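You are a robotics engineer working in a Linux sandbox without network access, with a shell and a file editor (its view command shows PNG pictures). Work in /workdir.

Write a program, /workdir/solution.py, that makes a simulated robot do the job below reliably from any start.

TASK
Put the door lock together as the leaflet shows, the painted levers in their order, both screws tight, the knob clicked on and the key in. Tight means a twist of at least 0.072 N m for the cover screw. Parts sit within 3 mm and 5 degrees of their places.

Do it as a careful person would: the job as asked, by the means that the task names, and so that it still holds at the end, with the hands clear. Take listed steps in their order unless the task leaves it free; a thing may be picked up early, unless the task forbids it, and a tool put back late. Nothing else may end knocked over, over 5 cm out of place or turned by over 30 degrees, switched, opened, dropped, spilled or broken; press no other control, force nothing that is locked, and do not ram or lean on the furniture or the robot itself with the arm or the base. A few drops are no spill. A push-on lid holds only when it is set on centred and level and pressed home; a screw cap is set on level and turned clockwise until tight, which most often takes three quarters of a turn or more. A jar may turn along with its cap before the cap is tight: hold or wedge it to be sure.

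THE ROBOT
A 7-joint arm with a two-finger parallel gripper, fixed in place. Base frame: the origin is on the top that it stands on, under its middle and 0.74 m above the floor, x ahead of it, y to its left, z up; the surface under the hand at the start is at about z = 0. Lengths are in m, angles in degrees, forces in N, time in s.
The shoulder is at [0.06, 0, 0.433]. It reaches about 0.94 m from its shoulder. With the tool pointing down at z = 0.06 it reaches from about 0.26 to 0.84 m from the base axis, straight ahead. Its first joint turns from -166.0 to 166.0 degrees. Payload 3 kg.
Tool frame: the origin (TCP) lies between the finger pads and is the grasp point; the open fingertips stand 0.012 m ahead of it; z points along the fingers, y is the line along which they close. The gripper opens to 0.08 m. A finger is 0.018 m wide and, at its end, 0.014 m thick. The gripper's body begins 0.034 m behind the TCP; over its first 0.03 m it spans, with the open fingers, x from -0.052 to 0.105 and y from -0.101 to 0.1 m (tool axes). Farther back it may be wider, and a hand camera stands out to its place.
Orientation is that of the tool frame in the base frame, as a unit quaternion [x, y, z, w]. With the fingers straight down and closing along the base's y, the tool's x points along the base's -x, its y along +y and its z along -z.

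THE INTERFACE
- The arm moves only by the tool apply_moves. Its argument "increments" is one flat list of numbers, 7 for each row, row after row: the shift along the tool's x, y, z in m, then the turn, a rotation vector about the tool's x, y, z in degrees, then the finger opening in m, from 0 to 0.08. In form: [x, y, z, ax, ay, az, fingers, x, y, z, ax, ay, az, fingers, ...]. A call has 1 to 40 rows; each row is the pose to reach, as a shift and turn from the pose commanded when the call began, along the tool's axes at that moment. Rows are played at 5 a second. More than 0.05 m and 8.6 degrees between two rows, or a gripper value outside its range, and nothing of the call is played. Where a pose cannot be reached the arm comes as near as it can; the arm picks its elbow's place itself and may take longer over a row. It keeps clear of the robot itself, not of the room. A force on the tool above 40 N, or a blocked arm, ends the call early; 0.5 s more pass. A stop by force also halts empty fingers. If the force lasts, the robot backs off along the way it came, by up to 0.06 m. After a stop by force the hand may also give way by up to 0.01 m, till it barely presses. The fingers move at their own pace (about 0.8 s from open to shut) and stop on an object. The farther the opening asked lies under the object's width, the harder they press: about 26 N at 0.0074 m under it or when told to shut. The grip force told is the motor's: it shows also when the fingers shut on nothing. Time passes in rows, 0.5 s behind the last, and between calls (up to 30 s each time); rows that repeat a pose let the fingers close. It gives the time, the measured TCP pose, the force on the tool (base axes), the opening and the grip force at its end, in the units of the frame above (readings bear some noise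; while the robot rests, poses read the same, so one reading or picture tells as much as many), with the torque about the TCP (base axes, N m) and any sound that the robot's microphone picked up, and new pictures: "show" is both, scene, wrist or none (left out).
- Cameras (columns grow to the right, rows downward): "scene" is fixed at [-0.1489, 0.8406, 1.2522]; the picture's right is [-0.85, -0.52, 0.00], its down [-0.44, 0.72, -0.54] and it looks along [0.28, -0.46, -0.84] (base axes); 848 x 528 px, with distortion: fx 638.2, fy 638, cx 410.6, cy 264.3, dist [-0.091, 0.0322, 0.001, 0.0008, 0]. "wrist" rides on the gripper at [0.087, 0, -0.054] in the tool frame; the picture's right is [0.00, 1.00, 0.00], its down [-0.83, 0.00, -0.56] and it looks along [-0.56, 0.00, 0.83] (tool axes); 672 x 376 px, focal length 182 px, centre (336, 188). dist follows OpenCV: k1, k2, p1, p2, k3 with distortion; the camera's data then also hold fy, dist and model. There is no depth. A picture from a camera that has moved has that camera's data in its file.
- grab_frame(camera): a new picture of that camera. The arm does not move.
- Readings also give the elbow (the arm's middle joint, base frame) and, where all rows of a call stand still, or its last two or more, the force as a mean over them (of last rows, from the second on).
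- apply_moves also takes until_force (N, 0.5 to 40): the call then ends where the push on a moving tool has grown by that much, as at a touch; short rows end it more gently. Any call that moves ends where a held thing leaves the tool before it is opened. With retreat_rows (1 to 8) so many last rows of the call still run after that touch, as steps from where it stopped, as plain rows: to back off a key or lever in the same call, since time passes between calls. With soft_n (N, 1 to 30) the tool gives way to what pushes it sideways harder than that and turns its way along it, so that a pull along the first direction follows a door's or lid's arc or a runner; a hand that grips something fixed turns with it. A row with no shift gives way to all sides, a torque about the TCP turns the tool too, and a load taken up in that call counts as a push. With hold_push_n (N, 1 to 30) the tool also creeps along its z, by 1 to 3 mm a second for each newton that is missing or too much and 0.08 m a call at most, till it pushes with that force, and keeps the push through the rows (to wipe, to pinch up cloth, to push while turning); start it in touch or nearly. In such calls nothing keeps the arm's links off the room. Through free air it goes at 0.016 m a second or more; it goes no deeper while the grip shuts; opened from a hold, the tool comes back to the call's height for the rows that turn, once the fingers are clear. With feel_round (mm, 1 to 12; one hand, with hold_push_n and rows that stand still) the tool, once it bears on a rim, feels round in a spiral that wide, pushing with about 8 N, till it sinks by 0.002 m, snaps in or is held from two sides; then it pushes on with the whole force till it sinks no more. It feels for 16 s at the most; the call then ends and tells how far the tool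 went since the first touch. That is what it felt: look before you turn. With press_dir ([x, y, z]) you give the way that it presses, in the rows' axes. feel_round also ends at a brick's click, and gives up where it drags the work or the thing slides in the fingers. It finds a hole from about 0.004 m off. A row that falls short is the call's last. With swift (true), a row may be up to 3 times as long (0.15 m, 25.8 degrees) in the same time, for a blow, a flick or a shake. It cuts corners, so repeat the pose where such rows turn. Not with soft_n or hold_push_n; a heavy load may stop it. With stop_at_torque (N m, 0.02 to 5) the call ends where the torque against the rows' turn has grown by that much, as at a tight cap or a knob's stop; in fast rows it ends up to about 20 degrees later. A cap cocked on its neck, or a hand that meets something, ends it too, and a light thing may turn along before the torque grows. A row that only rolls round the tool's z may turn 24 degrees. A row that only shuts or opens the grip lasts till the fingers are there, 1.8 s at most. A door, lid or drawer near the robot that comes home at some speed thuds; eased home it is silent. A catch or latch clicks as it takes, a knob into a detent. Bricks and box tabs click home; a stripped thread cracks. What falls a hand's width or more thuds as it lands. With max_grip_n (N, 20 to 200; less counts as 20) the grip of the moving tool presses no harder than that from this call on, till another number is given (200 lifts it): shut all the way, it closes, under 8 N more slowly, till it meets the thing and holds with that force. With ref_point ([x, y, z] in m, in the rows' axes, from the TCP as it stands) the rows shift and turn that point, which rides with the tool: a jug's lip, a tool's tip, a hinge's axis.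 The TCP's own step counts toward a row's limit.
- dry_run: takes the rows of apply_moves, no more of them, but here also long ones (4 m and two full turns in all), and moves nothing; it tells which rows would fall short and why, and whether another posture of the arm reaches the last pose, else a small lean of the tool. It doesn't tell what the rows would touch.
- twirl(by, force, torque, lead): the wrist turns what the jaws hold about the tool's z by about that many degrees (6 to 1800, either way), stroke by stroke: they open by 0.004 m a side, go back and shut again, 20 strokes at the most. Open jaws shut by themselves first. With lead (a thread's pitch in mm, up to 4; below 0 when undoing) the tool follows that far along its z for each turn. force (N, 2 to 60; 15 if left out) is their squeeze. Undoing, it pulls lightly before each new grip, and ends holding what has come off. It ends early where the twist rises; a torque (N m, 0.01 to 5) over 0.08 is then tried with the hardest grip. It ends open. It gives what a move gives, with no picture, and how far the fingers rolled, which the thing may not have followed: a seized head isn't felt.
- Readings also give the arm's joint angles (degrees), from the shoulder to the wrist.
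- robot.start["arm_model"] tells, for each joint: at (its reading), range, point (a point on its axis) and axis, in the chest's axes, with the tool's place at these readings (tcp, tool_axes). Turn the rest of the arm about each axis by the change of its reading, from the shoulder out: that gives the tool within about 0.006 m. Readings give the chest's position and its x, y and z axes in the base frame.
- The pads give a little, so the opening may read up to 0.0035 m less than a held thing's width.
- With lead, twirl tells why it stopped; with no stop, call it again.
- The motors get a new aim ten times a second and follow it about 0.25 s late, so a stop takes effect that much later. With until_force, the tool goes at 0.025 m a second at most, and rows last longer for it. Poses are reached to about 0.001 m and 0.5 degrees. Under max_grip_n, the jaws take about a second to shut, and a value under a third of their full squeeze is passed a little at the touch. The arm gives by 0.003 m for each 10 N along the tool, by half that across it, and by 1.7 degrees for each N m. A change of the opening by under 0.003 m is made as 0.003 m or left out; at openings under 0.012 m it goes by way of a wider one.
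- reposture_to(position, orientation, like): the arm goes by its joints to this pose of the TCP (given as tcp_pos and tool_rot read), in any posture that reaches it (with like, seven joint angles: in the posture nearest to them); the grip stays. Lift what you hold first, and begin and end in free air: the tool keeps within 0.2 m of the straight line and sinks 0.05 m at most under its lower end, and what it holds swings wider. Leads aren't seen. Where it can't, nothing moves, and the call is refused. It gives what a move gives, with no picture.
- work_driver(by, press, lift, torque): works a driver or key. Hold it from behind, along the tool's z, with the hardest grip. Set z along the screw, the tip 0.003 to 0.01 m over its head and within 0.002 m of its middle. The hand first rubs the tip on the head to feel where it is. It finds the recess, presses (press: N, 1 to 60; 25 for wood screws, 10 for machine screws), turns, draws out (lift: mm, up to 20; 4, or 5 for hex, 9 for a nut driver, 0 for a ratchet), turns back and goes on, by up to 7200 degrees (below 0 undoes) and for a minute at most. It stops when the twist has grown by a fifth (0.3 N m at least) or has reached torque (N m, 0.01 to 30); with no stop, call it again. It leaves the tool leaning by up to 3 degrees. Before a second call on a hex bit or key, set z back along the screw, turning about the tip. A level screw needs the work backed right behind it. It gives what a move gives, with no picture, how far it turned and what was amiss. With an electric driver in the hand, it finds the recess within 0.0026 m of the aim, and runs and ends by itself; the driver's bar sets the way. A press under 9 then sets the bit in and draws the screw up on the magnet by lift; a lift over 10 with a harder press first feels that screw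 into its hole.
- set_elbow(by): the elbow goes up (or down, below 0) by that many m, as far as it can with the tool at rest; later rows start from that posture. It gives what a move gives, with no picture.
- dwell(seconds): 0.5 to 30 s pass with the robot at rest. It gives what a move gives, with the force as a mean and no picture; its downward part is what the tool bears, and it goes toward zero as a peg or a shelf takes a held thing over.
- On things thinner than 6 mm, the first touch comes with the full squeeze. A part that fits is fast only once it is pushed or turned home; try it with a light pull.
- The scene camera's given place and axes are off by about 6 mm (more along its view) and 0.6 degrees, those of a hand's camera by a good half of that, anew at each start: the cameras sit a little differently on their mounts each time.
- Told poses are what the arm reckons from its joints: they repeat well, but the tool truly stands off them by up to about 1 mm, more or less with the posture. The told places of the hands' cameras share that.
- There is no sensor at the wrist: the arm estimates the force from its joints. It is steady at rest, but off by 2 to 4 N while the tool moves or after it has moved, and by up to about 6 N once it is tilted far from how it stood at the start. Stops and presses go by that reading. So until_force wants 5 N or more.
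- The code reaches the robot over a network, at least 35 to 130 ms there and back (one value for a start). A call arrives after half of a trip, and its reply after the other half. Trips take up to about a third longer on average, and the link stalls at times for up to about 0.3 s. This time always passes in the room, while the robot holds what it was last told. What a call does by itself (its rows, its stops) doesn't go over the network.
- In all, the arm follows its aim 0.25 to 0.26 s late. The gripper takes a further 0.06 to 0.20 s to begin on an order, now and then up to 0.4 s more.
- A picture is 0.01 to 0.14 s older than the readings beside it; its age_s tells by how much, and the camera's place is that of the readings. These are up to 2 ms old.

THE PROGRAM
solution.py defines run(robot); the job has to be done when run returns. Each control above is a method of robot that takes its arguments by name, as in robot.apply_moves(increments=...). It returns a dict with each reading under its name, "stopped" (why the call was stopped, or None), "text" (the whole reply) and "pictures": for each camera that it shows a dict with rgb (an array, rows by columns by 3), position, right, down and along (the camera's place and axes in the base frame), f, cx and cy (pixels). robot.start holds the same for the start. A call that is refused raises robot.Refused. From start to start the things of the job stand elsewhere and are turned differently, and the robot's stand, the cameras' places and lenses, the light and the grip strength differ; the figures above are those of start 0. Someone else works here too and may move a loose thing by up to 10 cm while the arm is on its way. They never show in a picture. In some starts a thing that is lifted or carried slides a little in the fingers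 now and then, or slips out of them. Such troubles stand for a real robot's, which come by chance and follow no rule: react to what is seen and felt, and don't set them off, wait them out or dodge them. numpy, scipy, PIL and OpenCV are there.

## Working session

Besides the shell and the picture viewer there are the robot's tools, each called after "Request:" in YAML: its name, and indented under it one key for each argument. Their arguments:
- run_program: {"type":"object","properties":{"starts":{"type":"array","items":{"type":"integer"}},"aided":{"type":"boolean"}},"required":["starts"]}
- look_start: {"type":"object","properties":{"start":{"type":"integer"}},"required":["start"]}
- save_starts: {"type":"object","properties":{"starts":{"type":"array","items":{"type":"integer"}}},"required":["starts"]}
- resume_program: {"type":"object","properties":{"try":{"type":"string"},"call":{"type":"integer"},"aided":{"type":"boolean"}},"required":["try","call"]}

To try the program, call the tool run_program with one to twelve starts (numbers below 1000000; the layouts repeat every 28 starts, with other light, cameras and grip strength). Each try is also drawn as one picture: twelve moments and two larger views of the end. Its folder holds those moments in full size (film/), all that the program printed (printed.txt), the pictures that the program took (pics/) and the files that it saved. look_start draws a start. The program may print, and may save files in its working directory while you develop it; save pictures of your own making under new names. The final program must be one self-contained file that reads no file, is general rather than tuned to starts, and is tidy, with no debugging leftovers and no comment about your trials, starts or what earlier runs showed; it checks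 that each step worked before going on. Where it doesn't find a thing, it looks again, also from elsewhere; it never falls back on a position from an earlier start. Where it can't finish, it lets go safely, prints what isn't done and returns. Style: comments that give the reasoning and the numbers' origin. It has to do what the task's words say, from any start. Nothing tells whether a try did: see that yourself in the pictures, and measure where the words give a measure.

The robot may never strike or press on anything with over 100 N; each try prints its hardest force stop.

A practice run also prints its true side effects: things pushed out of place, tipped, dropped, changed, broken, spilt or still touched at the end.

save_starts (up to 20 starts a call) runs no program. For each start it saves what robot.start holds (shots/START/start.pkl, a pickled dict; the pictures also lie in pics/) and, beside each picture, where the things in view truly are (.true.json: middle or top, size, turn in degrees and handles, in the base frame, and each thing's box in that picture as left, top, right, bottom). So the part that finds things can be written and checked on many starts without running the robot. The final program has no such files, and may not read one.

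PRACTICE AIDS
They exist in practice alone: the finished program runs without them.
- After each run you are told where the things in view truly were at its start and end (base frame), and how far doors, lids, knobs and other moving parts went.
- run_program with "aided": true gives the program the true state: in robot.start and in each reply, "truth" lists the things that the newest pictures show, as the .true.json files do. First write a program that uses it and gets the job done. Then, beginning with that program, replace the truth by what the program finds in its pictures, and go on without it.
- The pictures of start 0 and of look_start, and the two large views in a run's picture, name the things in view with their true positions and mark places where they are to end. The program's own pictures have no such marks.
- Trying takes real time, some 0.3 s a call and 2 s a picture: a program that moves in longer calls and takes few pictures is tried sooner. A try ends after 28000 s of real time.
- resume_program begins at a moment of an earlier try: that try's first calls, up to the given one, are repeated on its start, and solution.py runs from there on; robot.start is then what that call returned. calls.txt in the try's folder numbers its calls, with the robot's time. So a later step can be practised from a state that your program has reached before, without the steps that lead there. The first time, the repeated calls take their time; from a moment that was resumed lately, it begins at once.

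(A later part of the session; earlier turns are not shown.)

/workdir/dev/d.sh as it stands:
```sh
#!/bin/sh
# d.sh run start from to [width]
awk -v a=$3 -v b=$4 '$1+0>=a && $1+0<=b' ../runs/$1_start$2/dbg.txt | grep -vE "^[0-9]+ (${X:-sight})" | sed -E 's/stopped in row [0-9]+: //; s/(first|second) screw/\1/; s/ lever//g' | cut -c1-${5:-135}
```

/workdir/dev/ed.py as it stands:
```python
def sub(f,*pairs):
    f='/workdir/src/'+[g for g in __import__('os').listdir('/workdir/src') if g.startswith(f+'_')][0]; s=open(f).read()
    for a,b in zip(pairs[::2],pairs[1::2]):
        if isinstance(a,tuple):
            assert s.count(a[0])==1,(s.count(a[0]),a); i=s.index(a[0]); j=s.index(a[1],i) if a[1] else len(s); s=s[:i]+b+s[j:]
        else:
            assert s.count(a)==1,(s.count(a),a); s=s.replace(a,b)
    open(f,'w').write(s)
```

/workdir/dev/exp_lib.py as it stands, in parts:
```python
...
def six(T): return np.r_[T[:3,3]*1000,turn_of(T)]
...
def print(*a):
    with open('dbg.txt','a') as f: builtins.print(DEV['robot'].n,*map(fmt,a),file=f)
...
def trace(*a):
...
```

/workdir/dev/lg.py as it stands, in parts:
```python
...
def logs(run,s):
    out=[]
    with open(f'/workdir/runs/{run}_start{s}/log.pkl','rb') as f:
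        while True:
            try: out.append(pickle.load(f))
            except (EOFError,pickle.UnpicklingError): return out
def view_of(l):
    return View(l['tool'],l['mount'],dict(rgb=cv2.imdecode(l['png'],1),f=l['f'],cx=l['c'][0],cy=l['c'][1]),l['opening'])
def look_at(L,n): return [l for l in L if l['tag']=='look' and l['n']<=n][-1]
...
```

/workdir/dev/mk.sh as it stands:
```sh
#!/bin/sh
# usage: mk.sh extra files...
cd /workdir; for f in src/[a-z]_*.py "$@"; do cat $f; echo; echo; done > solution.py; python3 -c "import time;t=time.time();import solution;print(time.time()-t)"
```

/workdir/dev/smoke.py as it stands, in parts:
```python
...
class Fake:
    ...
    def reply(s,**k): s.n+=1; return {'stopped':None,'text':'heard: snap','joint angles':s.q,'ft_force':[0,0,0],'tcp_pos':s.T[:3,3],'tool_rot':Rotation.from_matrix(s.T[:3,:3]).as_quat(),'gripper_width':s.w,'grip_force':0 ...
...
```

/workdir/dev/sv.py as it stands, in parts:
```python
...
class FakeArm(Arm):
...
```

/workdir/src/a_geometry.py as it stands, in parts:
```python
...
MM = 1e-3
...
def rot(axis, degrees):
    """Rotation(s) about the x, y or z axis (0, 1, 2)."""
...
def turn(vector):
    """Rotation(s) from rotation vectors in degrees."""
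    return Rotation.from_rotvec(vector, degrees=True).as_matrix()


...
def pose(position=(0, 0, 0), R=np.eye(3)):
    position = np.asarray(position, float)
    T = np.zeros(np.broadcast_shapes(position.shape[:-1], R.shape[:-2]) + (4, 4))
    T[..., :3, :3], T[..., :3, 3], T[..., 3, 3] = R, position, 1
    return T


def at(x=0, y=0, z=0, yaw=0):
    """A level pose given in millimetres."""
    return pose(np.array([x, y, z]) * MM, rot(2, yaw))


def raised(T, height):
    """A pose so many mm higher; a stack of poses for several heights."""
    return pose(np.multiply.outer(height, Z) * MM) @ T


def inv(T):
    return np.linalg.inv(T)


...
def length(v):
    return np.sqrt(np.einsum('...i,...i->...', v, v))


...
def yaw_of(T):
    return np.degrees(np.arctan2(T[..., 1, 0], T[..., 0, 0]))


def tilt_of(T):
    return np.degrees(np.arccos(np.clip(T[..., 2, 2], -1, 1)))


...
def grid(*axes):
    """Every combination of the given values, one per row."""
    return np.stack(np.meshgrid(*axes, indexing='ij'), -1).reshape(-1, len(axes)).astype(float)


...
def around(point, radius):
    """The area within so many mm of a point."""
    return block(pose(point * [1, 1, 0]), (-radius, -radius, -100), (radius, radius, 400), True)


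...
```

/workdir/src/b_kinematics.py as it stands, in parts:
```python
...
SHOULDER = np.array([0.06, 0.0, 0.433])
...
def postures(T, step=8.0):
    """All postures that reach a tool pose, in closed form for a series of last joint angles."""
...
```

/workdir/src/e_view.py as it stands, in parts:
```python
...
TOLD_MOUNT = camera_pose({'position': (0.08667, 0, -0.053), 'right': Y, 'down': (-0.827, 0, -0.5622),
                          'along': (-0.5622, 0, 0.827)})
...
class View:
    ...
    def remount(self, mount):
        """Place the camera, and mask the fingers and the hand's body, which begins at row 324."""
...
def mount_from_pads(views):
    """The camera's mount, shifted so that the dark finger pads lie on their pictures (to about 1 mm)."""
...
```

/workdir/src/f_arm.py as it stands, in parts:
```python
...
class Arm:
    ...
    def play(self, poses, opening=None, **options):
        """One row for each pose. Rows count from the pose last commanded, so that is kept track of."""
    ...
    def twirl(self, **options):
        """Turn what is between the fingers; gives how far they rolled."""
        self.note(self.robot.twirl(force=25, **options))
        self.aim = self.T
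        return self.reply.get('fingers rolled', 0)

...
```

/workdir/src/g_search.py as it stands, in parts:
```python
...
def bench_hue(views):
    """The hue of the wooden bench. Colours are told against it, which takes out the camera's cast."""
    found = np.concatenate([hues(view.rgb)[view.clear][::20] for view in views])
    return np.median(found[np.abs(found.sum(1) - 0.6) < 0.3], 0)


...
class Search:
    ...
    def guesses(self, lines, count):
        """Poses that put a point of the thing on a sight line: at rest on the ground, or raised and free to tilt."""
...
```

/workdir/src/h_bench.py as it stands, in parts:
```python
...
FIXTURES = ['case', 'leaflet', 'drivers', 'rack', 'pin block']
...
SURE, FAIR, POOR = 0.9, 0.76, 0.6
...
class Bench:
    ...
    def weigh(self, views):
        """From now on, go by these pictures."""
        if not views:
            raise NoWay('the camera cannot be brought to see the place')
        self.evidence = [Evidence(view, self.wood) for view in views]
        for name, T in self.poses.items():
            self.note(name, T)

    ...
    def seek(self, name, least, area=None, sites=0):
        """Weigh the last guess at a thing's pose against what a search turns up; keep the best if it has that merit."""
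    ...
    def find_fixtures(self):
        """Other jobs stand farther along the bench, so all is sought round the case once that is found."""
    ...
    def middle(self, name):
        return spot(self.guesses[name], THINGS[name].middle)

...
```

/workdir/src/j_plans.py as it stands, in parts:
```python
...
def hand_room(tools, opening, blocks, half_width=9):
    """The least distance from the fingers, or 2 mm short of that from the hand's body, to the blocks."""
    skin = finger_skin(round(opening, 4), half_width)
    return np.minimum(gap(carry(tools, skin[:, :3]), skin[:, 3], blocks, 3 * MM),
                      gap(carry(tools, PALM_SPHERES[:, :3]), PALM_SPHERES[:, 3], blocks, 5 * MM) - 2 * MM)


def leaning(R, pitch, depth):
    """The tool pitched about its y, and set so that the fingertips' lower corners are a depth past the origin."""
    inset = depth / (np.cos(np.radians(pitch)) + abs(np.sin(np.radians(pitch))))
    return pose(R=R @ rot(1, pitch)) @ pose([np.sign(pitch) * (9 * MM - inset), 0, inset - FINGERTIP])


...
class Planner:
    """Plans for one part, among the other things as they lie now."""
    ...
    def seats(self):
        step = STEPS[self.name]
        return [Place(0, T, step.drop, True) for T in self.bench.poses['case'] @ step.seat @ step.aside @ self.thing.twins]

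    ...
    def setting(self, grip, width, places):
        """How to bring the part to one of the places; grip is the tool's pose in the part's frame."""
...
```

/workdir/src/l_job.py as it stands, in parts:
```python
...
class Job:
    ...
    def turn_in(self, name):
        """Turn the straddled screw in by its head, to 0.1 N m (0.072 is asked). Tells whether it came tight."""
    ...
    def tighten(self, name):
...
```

```bash
cd /workdir/dev; for s in 122 123 125 127 128 131 132; do echo "$s: "; grep -E " twirl " ../runs/025_start$s/trace.txt | awk 'NR%4==1' | head -7 | sed -E 's/.*p=\[([-0-9.]+), ([-0-9.]+).*q=(\[[^]]*\]).*/\2 \3/' | tr -d ',' | paste - - - -; done; X='sight|peck|standoff|down' ./d.sh 025 128 991 1320 130
```

```text
122: 
0.2472 [43 32 4 153 24 -5 68]	0.2469 [40 32 -2 153 -17 -5 -26]	0.1253 [-72 73 56 156 -116 60 86]	
123: 
0.1468 [43 33 0 147 109 0 40]	0.147 [31 36 6 138 144 -6 96]	0.025 [38 33 -14 152 117 9 30]	0.0252 [35 33 -12 150 125 7 48]
125: 
0.0473 [-46 38 32 154 -112 21 49]	0.0467 [-50 40 35 154 -116 23 50]	-0.0752 [-60 36 22 152 -117 12 -11]	
127: 
0.1469 [30 36 10 140 133 -8 85]	0.147 [40 34 4 146 107 -2 40]	0.1469 [38 33 5 147 106 -2 43]	0.1474 [43 33 1 147 107 -1 45]
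0.1476 [34 34 8 144 113 -5 65]	0.1472 [47 33 -3 148 103 2 19]	0.1468 [48 33 -3 148 105 2 19]	
128: 
0.2476 [39 32 -6 151 -47 -5 6]	0.2475 [45 32 4 152 32 -5 34]	0.2475 [43 32 4 153 21 -5 5]	0.2473 [44 32 0 154 6 -5 1]
0.1261 [49 33 -6 148 112 2 40]	0.1253 [48 33 -6 148 113 2 39]	0.1252 [46 34 -4 146 123 -1 54]	
131: 
0.2468 [59 33 -4 147 67 3 19]	0.247 [45 32 3 153 25 -4 25]	0.1253 [27 36 6 137 153 -9 106]	0.1249 [46 33 -4 150 101 2 15]
132: 
0.1467 [27 36 11 139 134 -8 83]	0.1462 [53 33 -8 148 107 5 22]	0.0245 [43 33 -18 153 115 12 19]	0.0234 [4 35 4 141 165 -4 117]
991 check keep 0.76 0.42 [0.3 0.6 -0.4 -0.2 0 0] vs [0.2 0.1 2.5 0.2 0.2]
991 FITTED keep t=3803 cpu=125 sim=2374 mem=239
1003 inspect key 3 0.97 vs [0.6 -0.1 0.4 0.6 0]
1003 plan key 60.04 4.4 18.4 [] True [0 -2.1 64.8 35.2 35.2 -84.9]
1015 shut key 4.8 4.4 29.9
1015 held key 0.0 vs [0.3 1 0.4 0.3 0]
1017 draw 0.75 0.82
1020 watch key 0.0 False [0 0 0 0 0 0] vs [-0.2 1.6 0.3 0.3 0.1]
1020 key: the key cannot be set down as it is held.
1029 doubt key 0.0 0.87 0.1 0.86 vs [0.2 0.9 1.8 0 0.1]
1029 watch key 0.0 True [-0.6 0 -1 0 0 0] vs [0.2 0.9 1.8 0 0.1]
1048 inspect key 3 0.72 vs [-0.6 1.6 0.7 -0.8 2.1]
1048 plan key 57.85 4.4 18.4 [] False [0.1 -7 61.1 23.8 -23.4 88.4]
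1059 shut key 4.8 4.4 29.8
1059 held key 0.33 vs [0 1.6 0.7 0.8 2.1]
1061 draw 0.78 0.81
1064 watch key 0.38 False [0 0 0 -0.1 0 0] vs [-0.1 2.1 0.3 0.7 2.1]
1071 watch key 0.42 False [0 -0.1 0 0.1 0 0] vs [1 2 0.2 0.3 2.3]
1083 inspect key 3 0.83 vs [0.3 1.1 1.2 0.2 -0.6]
1083 plan key 55.54 4.4 18.4 [] False [0 -6.8 61.4 21.3 -21.5 87.9]
1093 shut key 4.8 4.4 30.1
1093 held key 0.61 vs [-1 0.3 1.2 -0.4 -0.6]
1095 draw 0.05 0.04
1098 watch key 0.54 False [-0.1 -0.1 0.1 -0.1 0 0.1] vs [-1.3 1 0.9 -0.4 -0.7]
1102 watch key 0.61 False [-0.1 -0.1 0 -0.1 0 0.1] vs [-0.6 0.6 0.9 -0.1 0.3]
1119 inspect key 3 0.84 vs [0.8 1.8 1.2 0 -0.3]
1119 plan key 55.09 4.4 18.4 [] False [0 -6.8 61.3 21.7 -21.7 88.1]
1130 shut key 4.8 4.4 30.3
1130 held key 0.61 vs [-1.1 0.6 1.2 -0.1 -0.3]
1132 draw 0.0 0.01
1135 watch key 0.56 False [0 0 0 0 0 0] vs [-1.4 0.2 1.1 -0.2 -0.4]
1139 watch key 0.63 False [0 0 0 -0.1 0 0.1] vs [-1.3 0.5 0.3 -0.3 -0.4]
1156 inspect key 3 0.86 vs [-0.7 1.7 1.1 0.2 -0.5]
1156 plan key 54.28 4.4 18.4 [] False [0.1 -6.8 61.4 21.9 -21.3 88.9]
1167 shut key 4.8 4.4 30.5
1167 held key 0.74 vs [-1.2 0.9 1 0.1 -0.5]
1169 draw 0.0 0.01
1172 watch key 0.49 False [0 -0.1 0 0.1 0 -0.1] vs [-1.3 0.8 0.8 0.2 -0.6]
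1176 watch key 0.6 False [0 0 0 -0.2 0 0.1] vs [-0.5 0.6 1 0 -0.6]
1187 inspect key 3 0.81 vs [-0.1 0.8 1 0.1 -0.3]
1187 plan key 54.5 4.4 18.4 [] False [0 -6.8 61.3 21.7 -21.7 88.1]
1198 shut key 4.8 4.4 30.0
1198 held key 0.7 vs [-0.7 0.3 1 0.3 -0.3]
1200 draw 0.0 0.0
1203 watch key 0.49 False [0 0 0 0 0 0] vs [-0.3 1.1 0.5 0.3 0.6]
1207 watch key 0.59 False [0 0 0 0 0 0] vs [-0.4 0.3 0.3 0.3 0.6]
1219 inspect key 3 0.84 vs [0.9 1.3 1.4 -0.2 -0.8]
1219 plan key 54.5 4.4 18.4 [] False [-0.1 -6.8 61.4 21 -21.6 87.3]
1231 shut key 4.8 4.4 29.9
1231 held key 0.66 vs [0.6 2.2 1.4 0.2 -0.8]
1233 draw 0.0 0.01
1236 watch key 0.37 False [0 0 0 0 0 0] vs [0.5 2.6 0.5 0.2 -0.9]
1240 watch key 0.46 False [0 0 0 0 0 0] vs [0.5 2.4 1.2 -0.3 -0.8]
1253 inspect key 3 0.85 vs [0.1 1.4 1.6 0.4 -0.1]
1253 plan key 54.43 4.4 18.4 [] False [0 -6.8 61.3 21.8 -21.9 87.9]
1265 shut key 4.8 4.4 29.4
1265 held key 0.64 vs [-1.1 0.8 0.6 -0.1 -0.2]
1267 draw 0.0 0.01
1270 watch key 0.46 False [0 0 0 0 0 0] vs [-1.2 0.5 0.4 0 -0.2]
1274 watch key 0.56 False [0 0 0 0.1 0 0] vs [-0.5 0.4 1.2 -0.4 -0.2]
1288 inspect key 3 0.84 vs [0.1 1.3 1.3 -0.2 -0.6]
1288 plan key 54.07 4.4 18.4 [] False [-0.1 -6.8 61.4 21.4 -21.6 87.7]
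1299 shut key 4.8 4.4 30.0
1299 held key 0.7 vs [-0.3 0 1.3 -0.4 -0.6]
1301 draw 0.0 0.01
1304 watch key 0.49 False [0 -0.1 0 0.1 0 -0.1] vs [-0.5 1.2 1 -0.3 -0.6]
1308 watch key 0.6 False [0 -0.1 0 -0.2 0 0.2] vs [-0.8 0 1.1 -0.6 -0.6]
1312 Traceback (most recent call last):
```

```bash
cd /workdir/dev; ./mk.sh; cat pl.py; sed -n '/^def chain/,/^if __name/p' tp.py; timeout -s INT 200 python3 pl.py 025:128:1003:key 025:128:1119:key; timeout -s INT 100 python3 lg.py 025 128:1015,1020,1048,1102,1119 133:1213,1225,1245; X='sight|peck|standoff|down' ./d.sh 025 133 1170 1390 130 | grep -v shut; X='sight|peck|standoff|down|shut|held|watch|draw' ./d.sh 025 133 1540 1700 130
```

```text
1.5281035900115967
# plan chain from real states: pl.py RUN:start:n:name
from why2 import *
import tp
for a,b,n in cases(sys.argv[1:]):
    o=[]; t=time.time(); tp.VERB=True
    for k in range(7):
        if advance(b,n,[],o) is not False: break
    print(a,'%.0fs'%(time.time()-t),'; '.join(o),flush=True)
025:128:1003:key 0s key c15 w4+14 p-15/-15
025:128:1119:key 15s park key c55 w4+14 p52/52 t79>80; park key c56 w4+14 p52/52 t80>80; park key c55 w4+14 p52/52 t80>80; park key c55 w4+14 p52/52 t80>80; park key c55 w4+14 p52/52 t80>80; park key c55 w4+14 p52/52 t80>80; park key c55 w4+14 p52/52 t80>80
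1178 watch keep 0.74 False [0 -0.1 -0.4 0 -0.2 0.1] vs [0.3 -0.1 0.5 0.1 -0.6]
1181 watch keep 0.79 False [0 0 0 0 0 0] vs [0.6 -0.8 0.9 -0.4 0.2]
1187 check keep 0.85 0.45 [0.5 0.6 -0.5 0.5 0 0.4] vs [0.4 -0.5 0.4 -0.1 0.5]
1187 FITTED keep t=3344 cpu=140 sim=2275 mem=299
1197 inspect key 3 0.96 vs [0.9 -0.6 -0.2 -0.6 0]
1197 plan key 6.57 4.4 18.4 [] True [0 0 62 0 0 90]
1206 held key 0.77 vs [0.1 0.2 -0.2 0.2 0]
1208 draw 0.87 0.89
1211 watch key 0.54 False [0 -0.1 0 0 0 -0.1] vs [0 0.5 0.6 0.4 0.1]
1213 key: the part slipped out of the fingers.
1225 inspect key 3 0.95 vs [0.4 0 0.7 90.3 -1.3]
1225 key: the hand cannot get at the key.
1237 inspect key 3 0.83 vs [0.2 -0.3 0.4 66.1 -0.7]
1237 key: the hand cannot get at the key.
1245 inspect key 3 0.86 vs [0.5 0.1 0.9 97.7 -1.6]
1245 key: the hand cannot get at the key.
1258 inspect key 3 0.85 vs [0.2 0.2 0.8 58.4 -1.5]
1258 plan key 136.04 25.44 39.44 [] False [10.2 9 61.9 82.4 59.9 77.9]
1271 held key 0.0 vs [1.2 1.4 0.8 55.3 -1.5]
1273 draw 0.17 0.46
1276 watch key 0.58 False [0 -0.1 0.3 0 0 -0.3] vs [0.8 1.2 0 55.9 -1.1]
1283 watch key 0.32 False [0 0 0.3 0 -0.1 -0.1] vs [2.7 -0.2 0.6 41.3 -1.3]
1299 inspect key 3 0.98 vs [0 -0.5 0.6 45.1 -1.2]
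1299 plan key 59.19 26.0 40.0 [] True [12.7 0.3 57.6 -0.7 63.8 1.1]
1310 held key 0.76 vs [1.4 -3 0.6 33.5 -0.8]
1312 draw 0.0 0.0
1315 watch key 0.86 False [0 0 -0.1 0.1 -0.4 0.1] vs [1 -2.5 1 14.9 -0.4]
1325 watch key 0.75 False [-0.2 0 0.1 0 0 0] vs [-0.7 -1.2 1.6 0.9 0]
1327 watch key 0.74 False [-0.1 0 0.1 0 -0.1 0] vs [-0.9 -1.2 1.6 0.9 0.1]
1340 watch key 0.66 False [0.3 0.1 0 -0.2 0.6 -0.1] vs [-0.1 -0.8 1.8 0.4 -1.7]
1353 watch key 0.62 False [0.1 0 0 0.1 -0.2 0] vs [0 -0.4 1.9 0 -2.9]
1366 watch key 0.5 False [0.3 0 -0.1 0 -0.2 0] vs [0.6 -0.1 1.8 -0.2 -3.6]
1379 key: the part slipped out of the fingers.
1380 GAVE UP key no way on with the key
1381 FITTED key t=3859 cpu=169 sim=2594 mem=299
1546 check keep 0.87 0.49 [-0.2 -0.6 -0.8 0.1 0.2 0.1] vs [0.3 -0.5 0.1 0.2 0.2]
1546 check key 0.21 0.35 [0.4 0.2 -0.5 0 0.1 -0.9] vs [30.6 -263.7 58.1 -172.9 -89.9]
1556 inspect key 3 0.31 vs [97.1 -306 95.7 -59.3 -81.3]
1573 inspect key 3 0.17 vs [87.3 -288.7 81.4 86.9 -90]
1655 inspect key 3 1.0 vs [1.1 -0.1 0.6 -39.6 -1.1]
1655 plan key 44.53 26.0 40.0 [] True [-13 0.3 60.5 -0.6 -50.9 -1.3]
1690 check key 0.67 0.64 [-0.7 -0.3 0.6 0.2 0 2.2] vs [1.2 0.4 -0.5 1.2 0.2]
1690 FITTED key t=4569 cpu=208 sim=3110 mem=304
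1690 The lock is put together.
```

View /workdir/v/a.png

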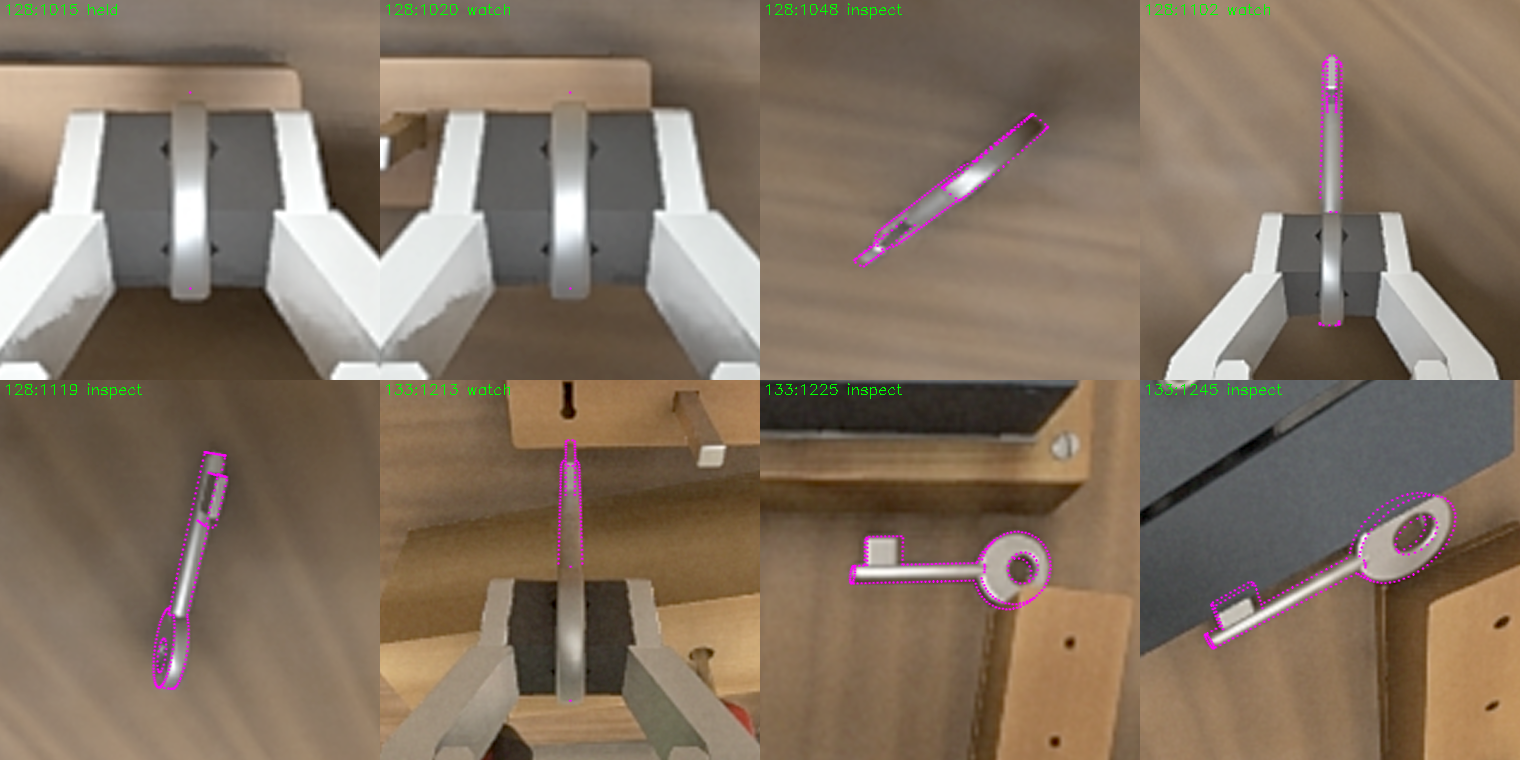

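```bash
cd /workdir/dev; cat > e1.py <<'EOF'
from ed import sub
sub('h',"""        for least in (SURE, FAIR, FAIR, POOR):
            for name in FIXTURES:
                area = around(self.middle('case'), 550) if 'case' in self.poses else around(SHOULDER, 950)
                if name not in self.poses:
                    self.seek(name, least, area)
""","""        for least in (SURE, SURE, SURE, FAIR, FAIR, POOR):
            if 'case' in self.poses or self.seek('case', least, around(SHOULDER, 950)):
                break
        else:
            return False
        for least in (SURE, FAIR, FAIR, POOR):
            for name in FIXTURES:
                if name not in self.poses:
                    self.seek(name, least, around(self.middle('case'), 550))
""")
sub('j',"""            found += [(50, rot(1, -90))] * (self.name == 'latch bolt')
""","""            found += [(50, rot(1, -90))] * (self.name == 'latch bolt')
        if self.name == 'key':
            # The key can stand on the rim of its bow, but is better taken up from lying flat: it is let go leaning.
            found = [(30 + roll / 10, rot(1, side) @ rot(2, way * roll)) for side in (90, -90)
                     for way, roll in ((0, 0), (1, 70), (-1, 70))]
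""")
sub('l',"""# These parts are thin and show few edges. The key has play in its hole, so it is also sought turned.
THIN = {'spring': [], 'key': [at(yaw=7), at(yaw=-7)]}""","""# These parts are thin and show few edges. The key leans by up to 4 degrees in its hole, so it is also sought leaning.
THIN = {'spring': [], 'key': pose(R=turn(grid([-3, 0, 3], [-3, 0, 3], [0])))}""",
"""        # A screw may be partly turned in,""","""        if name == 'key':
            # Once down in its hole, the key leans as far as that lets it; fitting it again would not change this.
            return max(length(shift * [0.3, 0.3, 0.6]) / (2 * MM), tilt_of(offsets[0]) / 9, abs(yaw_of(offsets[0])) / 4)
        # A screw may be partly turned in,""",
('''    def turn_in(self''','''    def tighten('''),'''    def turn_in(self, name):
        """Turn the straddled screw in by its head, to 0.1 N m (0.072 is asked). Tells whether it came tight."""
        arm, cover = self.arm, self.arm.T[2, 3] / MM
        lowest, clear = 1.1, 0.5
        for _ in range(14):
            # The head sinks by 4.5 mm in six turns, and then gives a hold only within about 1.5 mm of the cover.
            # The height is set anew for each call; the token lead only makes the call tell why it stopped.
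            turned = self.turned[name]
            height = cover + max(4.3 - turned / 550, lowest)
            arm.play([raised(arm.aim, height - arm.T[2, 3] / MM)] * 2, max(arm.width, 15 * MM))
            self.turned[name] += arm.twirl(by=540 if turned < 2000 else 180, torque=0.1, lead=0.05)
            trace('twirl', name, self.turned[name], height - cover, arm.T[2, 3] / MM - cover, arm.width / MM, arm.reply['clock'], arm.stopped)
            height = arm.T[2, 3] / MM - cover
            if arm.width < 3 * MM:
                break
            if 'torque asked' not in str(arm.stopped):
                # Past six turns the fingers must be slipping on the head. Here they turn freely, so they can go lower.
                if self.turned[name] > 2300:
                    lowest, clear = max(lowest - 0.3, -0.4), min(clear, height - 0.4)
            elif height < clear:
                # Fingertips that rub on the cover also raise the twist, so this stop does not count.
                lowest += 0.3
            elif self.turned[name] > 1400:
                return True
            else:
                # Stiff so early, the screw has not seated but jammed: it is undone for a new start.
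                self.turned[name] -= abs(arm.twirl(by=-360, lead=-0.8))
        return False

''','''    def tighten(self, name):
''','''    def tighten(self, name):
        """Tighten a screw that stands in its hole. If it will not come tight, see whether it is still there."""
''',"except (Setback, robot.Refused) as setback:","except Exception as setback:  # Whatever has gone wrong, the hand must not be left holding a part.")
EOF
python3 e1.py; ./mk.sh; timeout -s INT 200 python3 pl.py 025:128:1119:key 025:133:1225:key 025:133:1299:key; cat > t.py <<'EOF'
from lg import *
L=[l for l in logs('025',126) if l['tag']=='look']; V=[view_of(l) for l in L]; m=mount_from_pads(V); print(six(inv(TOLD_MOUNT)@m))
for v in V: v.remount(m)
for seed in range(3):
    b=Bench(FakeArm(m)); b.rng=np.random.default_rng(seed); b.wood=bench_hue(V); b.weigh(V); s=b.seek
    b.seek=lambda n,*a:(s(n,*a),print(n[:4],round(b.merits[n],2),six(b.guesses[n])[[0,1,5]].round(),end='; '))[0]
    print(b.find_fixtures())
L=logs('025',128); l=look_at(L,1020); b=Bench(FakeArm(l['mount'])); b.poses=dict(l['poses']); b.guesses=dict(b.poses); b.guesses['key']=l['tool']@l['hold']; b.arm.q=l['q']; b.arm.T=l['tool']; b.unknown_height=60
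P=Planner(b,'key'); print(P.setting(inv(l['hold']),.0048,P.seats()))
tool=P.seats()[0].T@inv(l['hold']); print(hand_room(raised(tool,np.linspace(0,63,6)),.0068,P.blocks)/MM,len(postures(tool)),six(tool))
b.arm.q=look_at(L,1003)['q']; s=P.setting(inv(l['hold']),.0048,P.seats()); print(s and (s.cost,s.posture))
EOF
timeout -s INT 300 python3 t.py; grep -E "^(1019|102[0-3]) |REFUSED" ../runs/025_start128/trace.txt | cut -c1-250 | tail -8
```

```text
1.2445793151855469
025:128:1119:key 2s park key c56 w4+14 p30/38 t90>90; key c42 w26+14 p52/-38
[ 1.  1. -9.  0.  0.  0.]
case 0.88 [516. -72. -45.]; case 0.88 [515. -71. -45.]; case 0.88 [516. -71. -45.]; case 0.88 [515. -71. -45.]; leaf 0.92 [631.  89. -41.]; driv 0.38 [ 874. -177.  -65.]; rack 0.9 [308. 166. 132.]; pin  0.88 [ 705. -252.  -69.]; driv 0.38 [ 874. -177.  -65.]; pin  0.88 [ 705. -252.  -69.]; driv 0.38 [ 874. -177.  -65.]; driv 0.38 [ 874. -177.  -65.]; False
case 0.88 [516. -72. -45.]; case 0.88 [516. -71. -45.]; case 0.88 [516. -71. -45.]; case 0.88 [516. -71. -45.]; leaf 0.93 [631.  89. -41.]; driv 0.38 [ 875. -178.  -66.]; rack 0.94 [310. 165. -48.]; pin  0.88 [ 705. -252.  -69.]; driv 0.38 [ 874. -177.  -65.]; pin  0.88 [ 705. -252.  -69.]; driv 0.46 [ 912. -233.  147.]; driv 0.46 [ 912. -233.  147.]; False
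case 0.88 [516. -72. -45.]; case 0.88 [516. -71. -45.]; case 0.88 [516. -71. -45.]; case 0.88 [516. -71. -45.]; leaf 0.93 [631.  89. -41.]; driv 0.38 [ 875. -178.  -66.]; rack 0.94 [310. 165. -48.]; pin  0.88 [ 705. -252.  -69.]; driv 0.38 [ 874. -177.  -65.]; pin  0.88 [ 705. -252.  -69.]; driv 0.45 [ 891. -259.   97.]; driv 0.37 [ 876. -181.  -66.]; False
None
[3. 3. 3. 3. 3. 3.] 48 [ 271.2  179.8   90.4 -166.1   -0.5  -68.9]
(np.float64(32.12084218515584), array([  64.6,    5.3,  -10.3,  171.5, -123.8,   42.4,   -3. ]))
1019 4.0s apply_moves {'increments': (1, [10.6, -0.0, -10.6, 0.0, -0.0, 0.0, 0.0])} -> t=2420.2 p=[0.3845, -0.1282, 0.1267] F=[1.3, -0.9, -0.9] w=0.0048 q=[-83, 26, 45, 157, 147, 30, -19]  
1020 4.4s apply_moves {'increments': (1, [-0.0, 0.0, -0.0, 0.0, -0.0, 0.0, 0.0]), 'show': 'wrist'} -> t=2421.0 p=[0.3846, -0.1282, 0.1266] F=[1.2, -0.9, -0.8] w=0.0048 q=[-83, 27, 45, 157, 147, 30, -19]  
1021 8.7s reposture_to {'position': [0.443, -0.419, 0.298], 'like': [-85, 12, 31, 136, 118, 38, -61]} -> t=2423.3 p=[0.4422, -0.4187, 0.2987] F=[1.3, 2.5, -0.8] w=0.0048 q=[-82, 11, 28, 136, 118, 39, -61]  
1022 15.8s reposture_to {'position': [0.453, -0.318, 0.198], 'like': [-63, 21, 15, 132, 60, 45, -121]} -> t=2426.2 p=[0.4534, -0.3181, 0.1981] F=[2.9, -0.7, 1.6] w=0.0048 q=[-63, 21, 14, 132, 60, 45, -120]  
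1023 10.3s reposture_to {'position': [0.366, -0.289, 0.109], 'like': [-42, 31, -2, 128, 2, 51, -181]} -> t=2428.6 p=[0.3656, -0.2887, 0.1096] F=[1.9, -0.8, -0.3] w=0.0048 q=[-43, 31, -1, 128, 2, 51, -180]  Traceback (most recent call last):
  File "/workdir/dev/pl.py", line 7, in <module>
    if advance(b,n,[],o) is not False: break
       ~~~~~~~^^^^^^^^^^
  File "/workdir/dev/tp.py", line 11, in advance
    P=Planner(b,n,res); st=STEPS[n]
  File "/workdir/src/j_plans.py", line 83, in __init__
    self.T, self.blocks = bench.guesses[name], bench.blocks(name) + STAND
                          ~~~~~~~~~~~~~^^^^^^
KeyError: 'key'
```

```bash
cd /workdir; wc -l src/*.py; cat dev/mk.sh; cat src/f_arm.py
```

```text
   167 src/a_geometry.py
   189 src/b_kinematics.py
   205 src/c_shapes.py
    86 src/d_parts.py
   169 src/e_view.py
   148 src/f_arm.py
   330 src/g_search.py
   235 src/h_bench.py
    77 src/i_steps.py
   358 src/j_plans.py
   337 src/k_hand.py
   283 src/l_job.py
  2584 total
#!/bin/sh
# usage: mk.sh extra files...
cd /workdir; for f in src/[a-z]_*.py "$@"; do cat $f; echo; echo; done > solution.py; python3 -c "import time;t=time.time();import solution;print(time.time()-t)"
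# ----------------------------------------------------------------------------
# Moving the arm
# ----------------------------------------------------------------------------

class Setback(Exception):
    """A step did not work out; the text says how."""


class NoWay(Setback):
    """The arm cannot get somewhere; nothing was touched."""


class NotFound(Setback):
    """A thing is nowhere to be seen."""


def rows_between(start, goal, step=0.03):
    """Poses on the straight way to the goal. A row may turn by 8.6 degrees at most."""
    way = inv(start) @ goal
    count = int(max(length(way[:3, 3]) / step, length(turn_of(way)) / 7)) + 1
    return between(start, goal, np.arange(1, count + 1) / count)


class Arm:
    def __init__(self, robot):
        self.robot, self.rng, self.mount = robot, np.random.default_rng(0), TOLD_MOUNT
        self.note(robot.start)
        self.aim, self.opening = self.T, min(self.width, 0.08)
        self.load, self.refused, self.gaps = np.zeros((0, 4)), [], []

    def note(self, reply):
        self.reply, self.stopped = reply, reply.get('stopped')
        self.q, self.force = np.array(reply['joint angles']), np.array(reply['ft_force'])
        self.T = pose(reply['tcp_pos'], Rotation.from_quat(reply['tool_rot']).as_matrix())
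        self.width = reply['gripper_width']

    def heard(self):
        return ' '.join(line for line in self.reply['text'].splitlines() if 'heard' in line)

    def outline(self):
        """The hand and what it carries, as spheres."""
        return np.concatenate([hand_spheres(max(self.width, self.opening)), self.load])

    def play(self, poses, opening=None, **options):
        """One row for each pose. Rows count from the pose last commanded, so that is kept track of."""
        self.opening = self.opening if opening is None else float(np.clip(opening, 0, 0.08))
        steps = inv(self.aim) @ np.array(poses)
        rows = np.c_[steps[:, :3, 3], turn_of(steps), np.full(len(steps), self.opening)]
        try:
            self.note(self.robot.apply_moves(increments=rows.ravel().tolist(), **options))
        except self.robot.Refused as refusal:
            raise Setback(f'a move was refused ({refusal})') from refusal
        self.aim = self.T if self.stopped else poses[-1]

    def line(self, goal, step=0.03, **options):
        poses = rows_between(self.aim, goal, step)
        for start in range(0, len(poses), 40):
            self.play(poses[start:start + 40], **options)
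            if self.stopped:
                break

    def move(self, goal, step=0.03, **options):
        """A straight move on which nothing should be met."""
        self.line(goal, step, **options)
        if self.stopped or length((self.T - goal)[:3, 3]) > 6 * MM:
            self.aim = self.T
            raise Setback(f'the hand did not arrive ({self.stopped})')

    def feel(self, goal, force=6, step=1.5 * MM):
        """A slow move that ends at a touch; tells whether there was one."""
        self.line(goal, step, until_force=force)
        return bool(self.stopped)

    def set_fingers(self, opening, **options):
        self.play([self.aim] * 3, opening, **options)

    def twirl(self, **options):
        """Turn what is between the fingers; gives how far they rolled."""
        self.note(self.robot.twirl(force=25, **options))
        self.aim = self.T
        return self.reply.get('fingers rolled', 0)

    def can_follow(self, poses):
        """Whether the controller, which keeps its own distance from the robot's body, would go that way."""
        steps = inv(self.aim) @ np.array(poses)
        rows = np.c_[steps[:, :3, 3], turn_of(steps), np.full(len(steps), self.opening)]
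        return 'row' not in str(self.robot.dry_run(increments=rows.ravel().tolist()).get('would fall short'))

    def strain(self, q):
        """What speaks against postures: a leaning elbow, a joint near its end, a folded arm, an earlier refusal."""
        refused = sum(np.abs(q - other)[..., :6].max(-1) < 20 for other in self.refused)
        folded = np.maximum(q[..., 3] - 155, 0) * (1 + np.maximum(np.abs(q[..., 4]) - 40, 0) / 10)
        return np.abs(q[..., 2]) + 10 * np.maximum(25 - slack(q), 0) + 3 * folded + 300 * refused

    def posture_for(self, path, blocks):
        """The best posture at the end of a path from which the arm can follow it back, and its strain; or None."""
        q = postures(path[0])
        q = q[slack(q) > 2]
        if not len(q):
            return None
        q = q[np.argsort(self.strain(q) + 0.3 * np.abs(q - self.q).sum(1))[:24]]
        q = np.concatenate([[q], *([follow(q, path[1:])] if len(path) > 1 else [])])
        room = clearance(q, PALM_SPHERES[:0], blocks).min(0)
        strain = self.strain(q).max(0) + 5 * np.maximum(30 - room / MM, 0)
        good = (room > 6 * MM) & (slack(q).min(0) > 2) & (clearance(q, PALM_SPHERES, []).min(0) > 2 * MM)
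        best = np.where(good, strain + 0.3 * np.abs(q[-1] - self.q).sum(1), np.inf).argmin()
        return (q[-1, best], strain[best]) if good[best] else None

    def travel(self, goal, blocks):
        """Go to a posture by the joints, 25 mm clear of everything."""
        route = plan_route(self.q, goal, self.outline(), blocks, 25 * MM, self.rng)
        if route is None:
            self.refused.append(goal)
            raise NoWay('there is no free way for the arm')
        for a, b in zip(route, route[1:]):
            count = int(np.abs((b - a) * [1, 1, 1, 1, 1, 1, 0.3]).max() / 60) + 1
            for q in np.linspace(a, b, count + 1)[1:]:
                if not self.reposture(q):
                    self.refused.append(goal)
                    raise NoWay('the arm refused a move')

    def reposture(self, q, halvings=2):
        """One leg of a route. If the controller refuses it, it is halved; a short rest is done as a straight move."""
        T = tool_pose(q)
        try:
            self.note(self.robot.reposture_to(position=T[:3, 3].tolist(), like=q.tolist(),
                                              orientation=Rotation.from_matrix(T[:3, :3]).as_quat().tolist()))
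        except self.robot.Refused:
            if np.abs(q - self.q)[:6].max() > 16:
                return halvings and self.reposture((self.q + q) / 2, halvings - 1) and self.reposture(q, halvings - 1)
            if not self.can_follow([T]):
                return False
            self.line(T)
        self.aim = self.T if self.stopped else T
        if self.stopped:
            raise Setback(f'the arm was stopped on its way ({self.stopped})')
        return True

    def look(self):
        self.play([self.aim], show='wrist')
        picture = self.reply['pictures']['wrist']
        # The camera's told place is steadier than the tool's; the mean gap between the two is that of its mount.
        steady = camera_pose(picture) @ inv(TOLD_MOUNT)
        way = inv(steady) @ self.T
        self.gaps.append(np.r_[way[:3, 3] / MM, turn_of(way)])
        # Counting the next rows from the measured pose takes out what the arm lags behind its aim.
        self.aim = self.T = steady @ nudge(np.mean(self.gaps, 0))
        return View(self.T, self.mount, picture, self.width)
```

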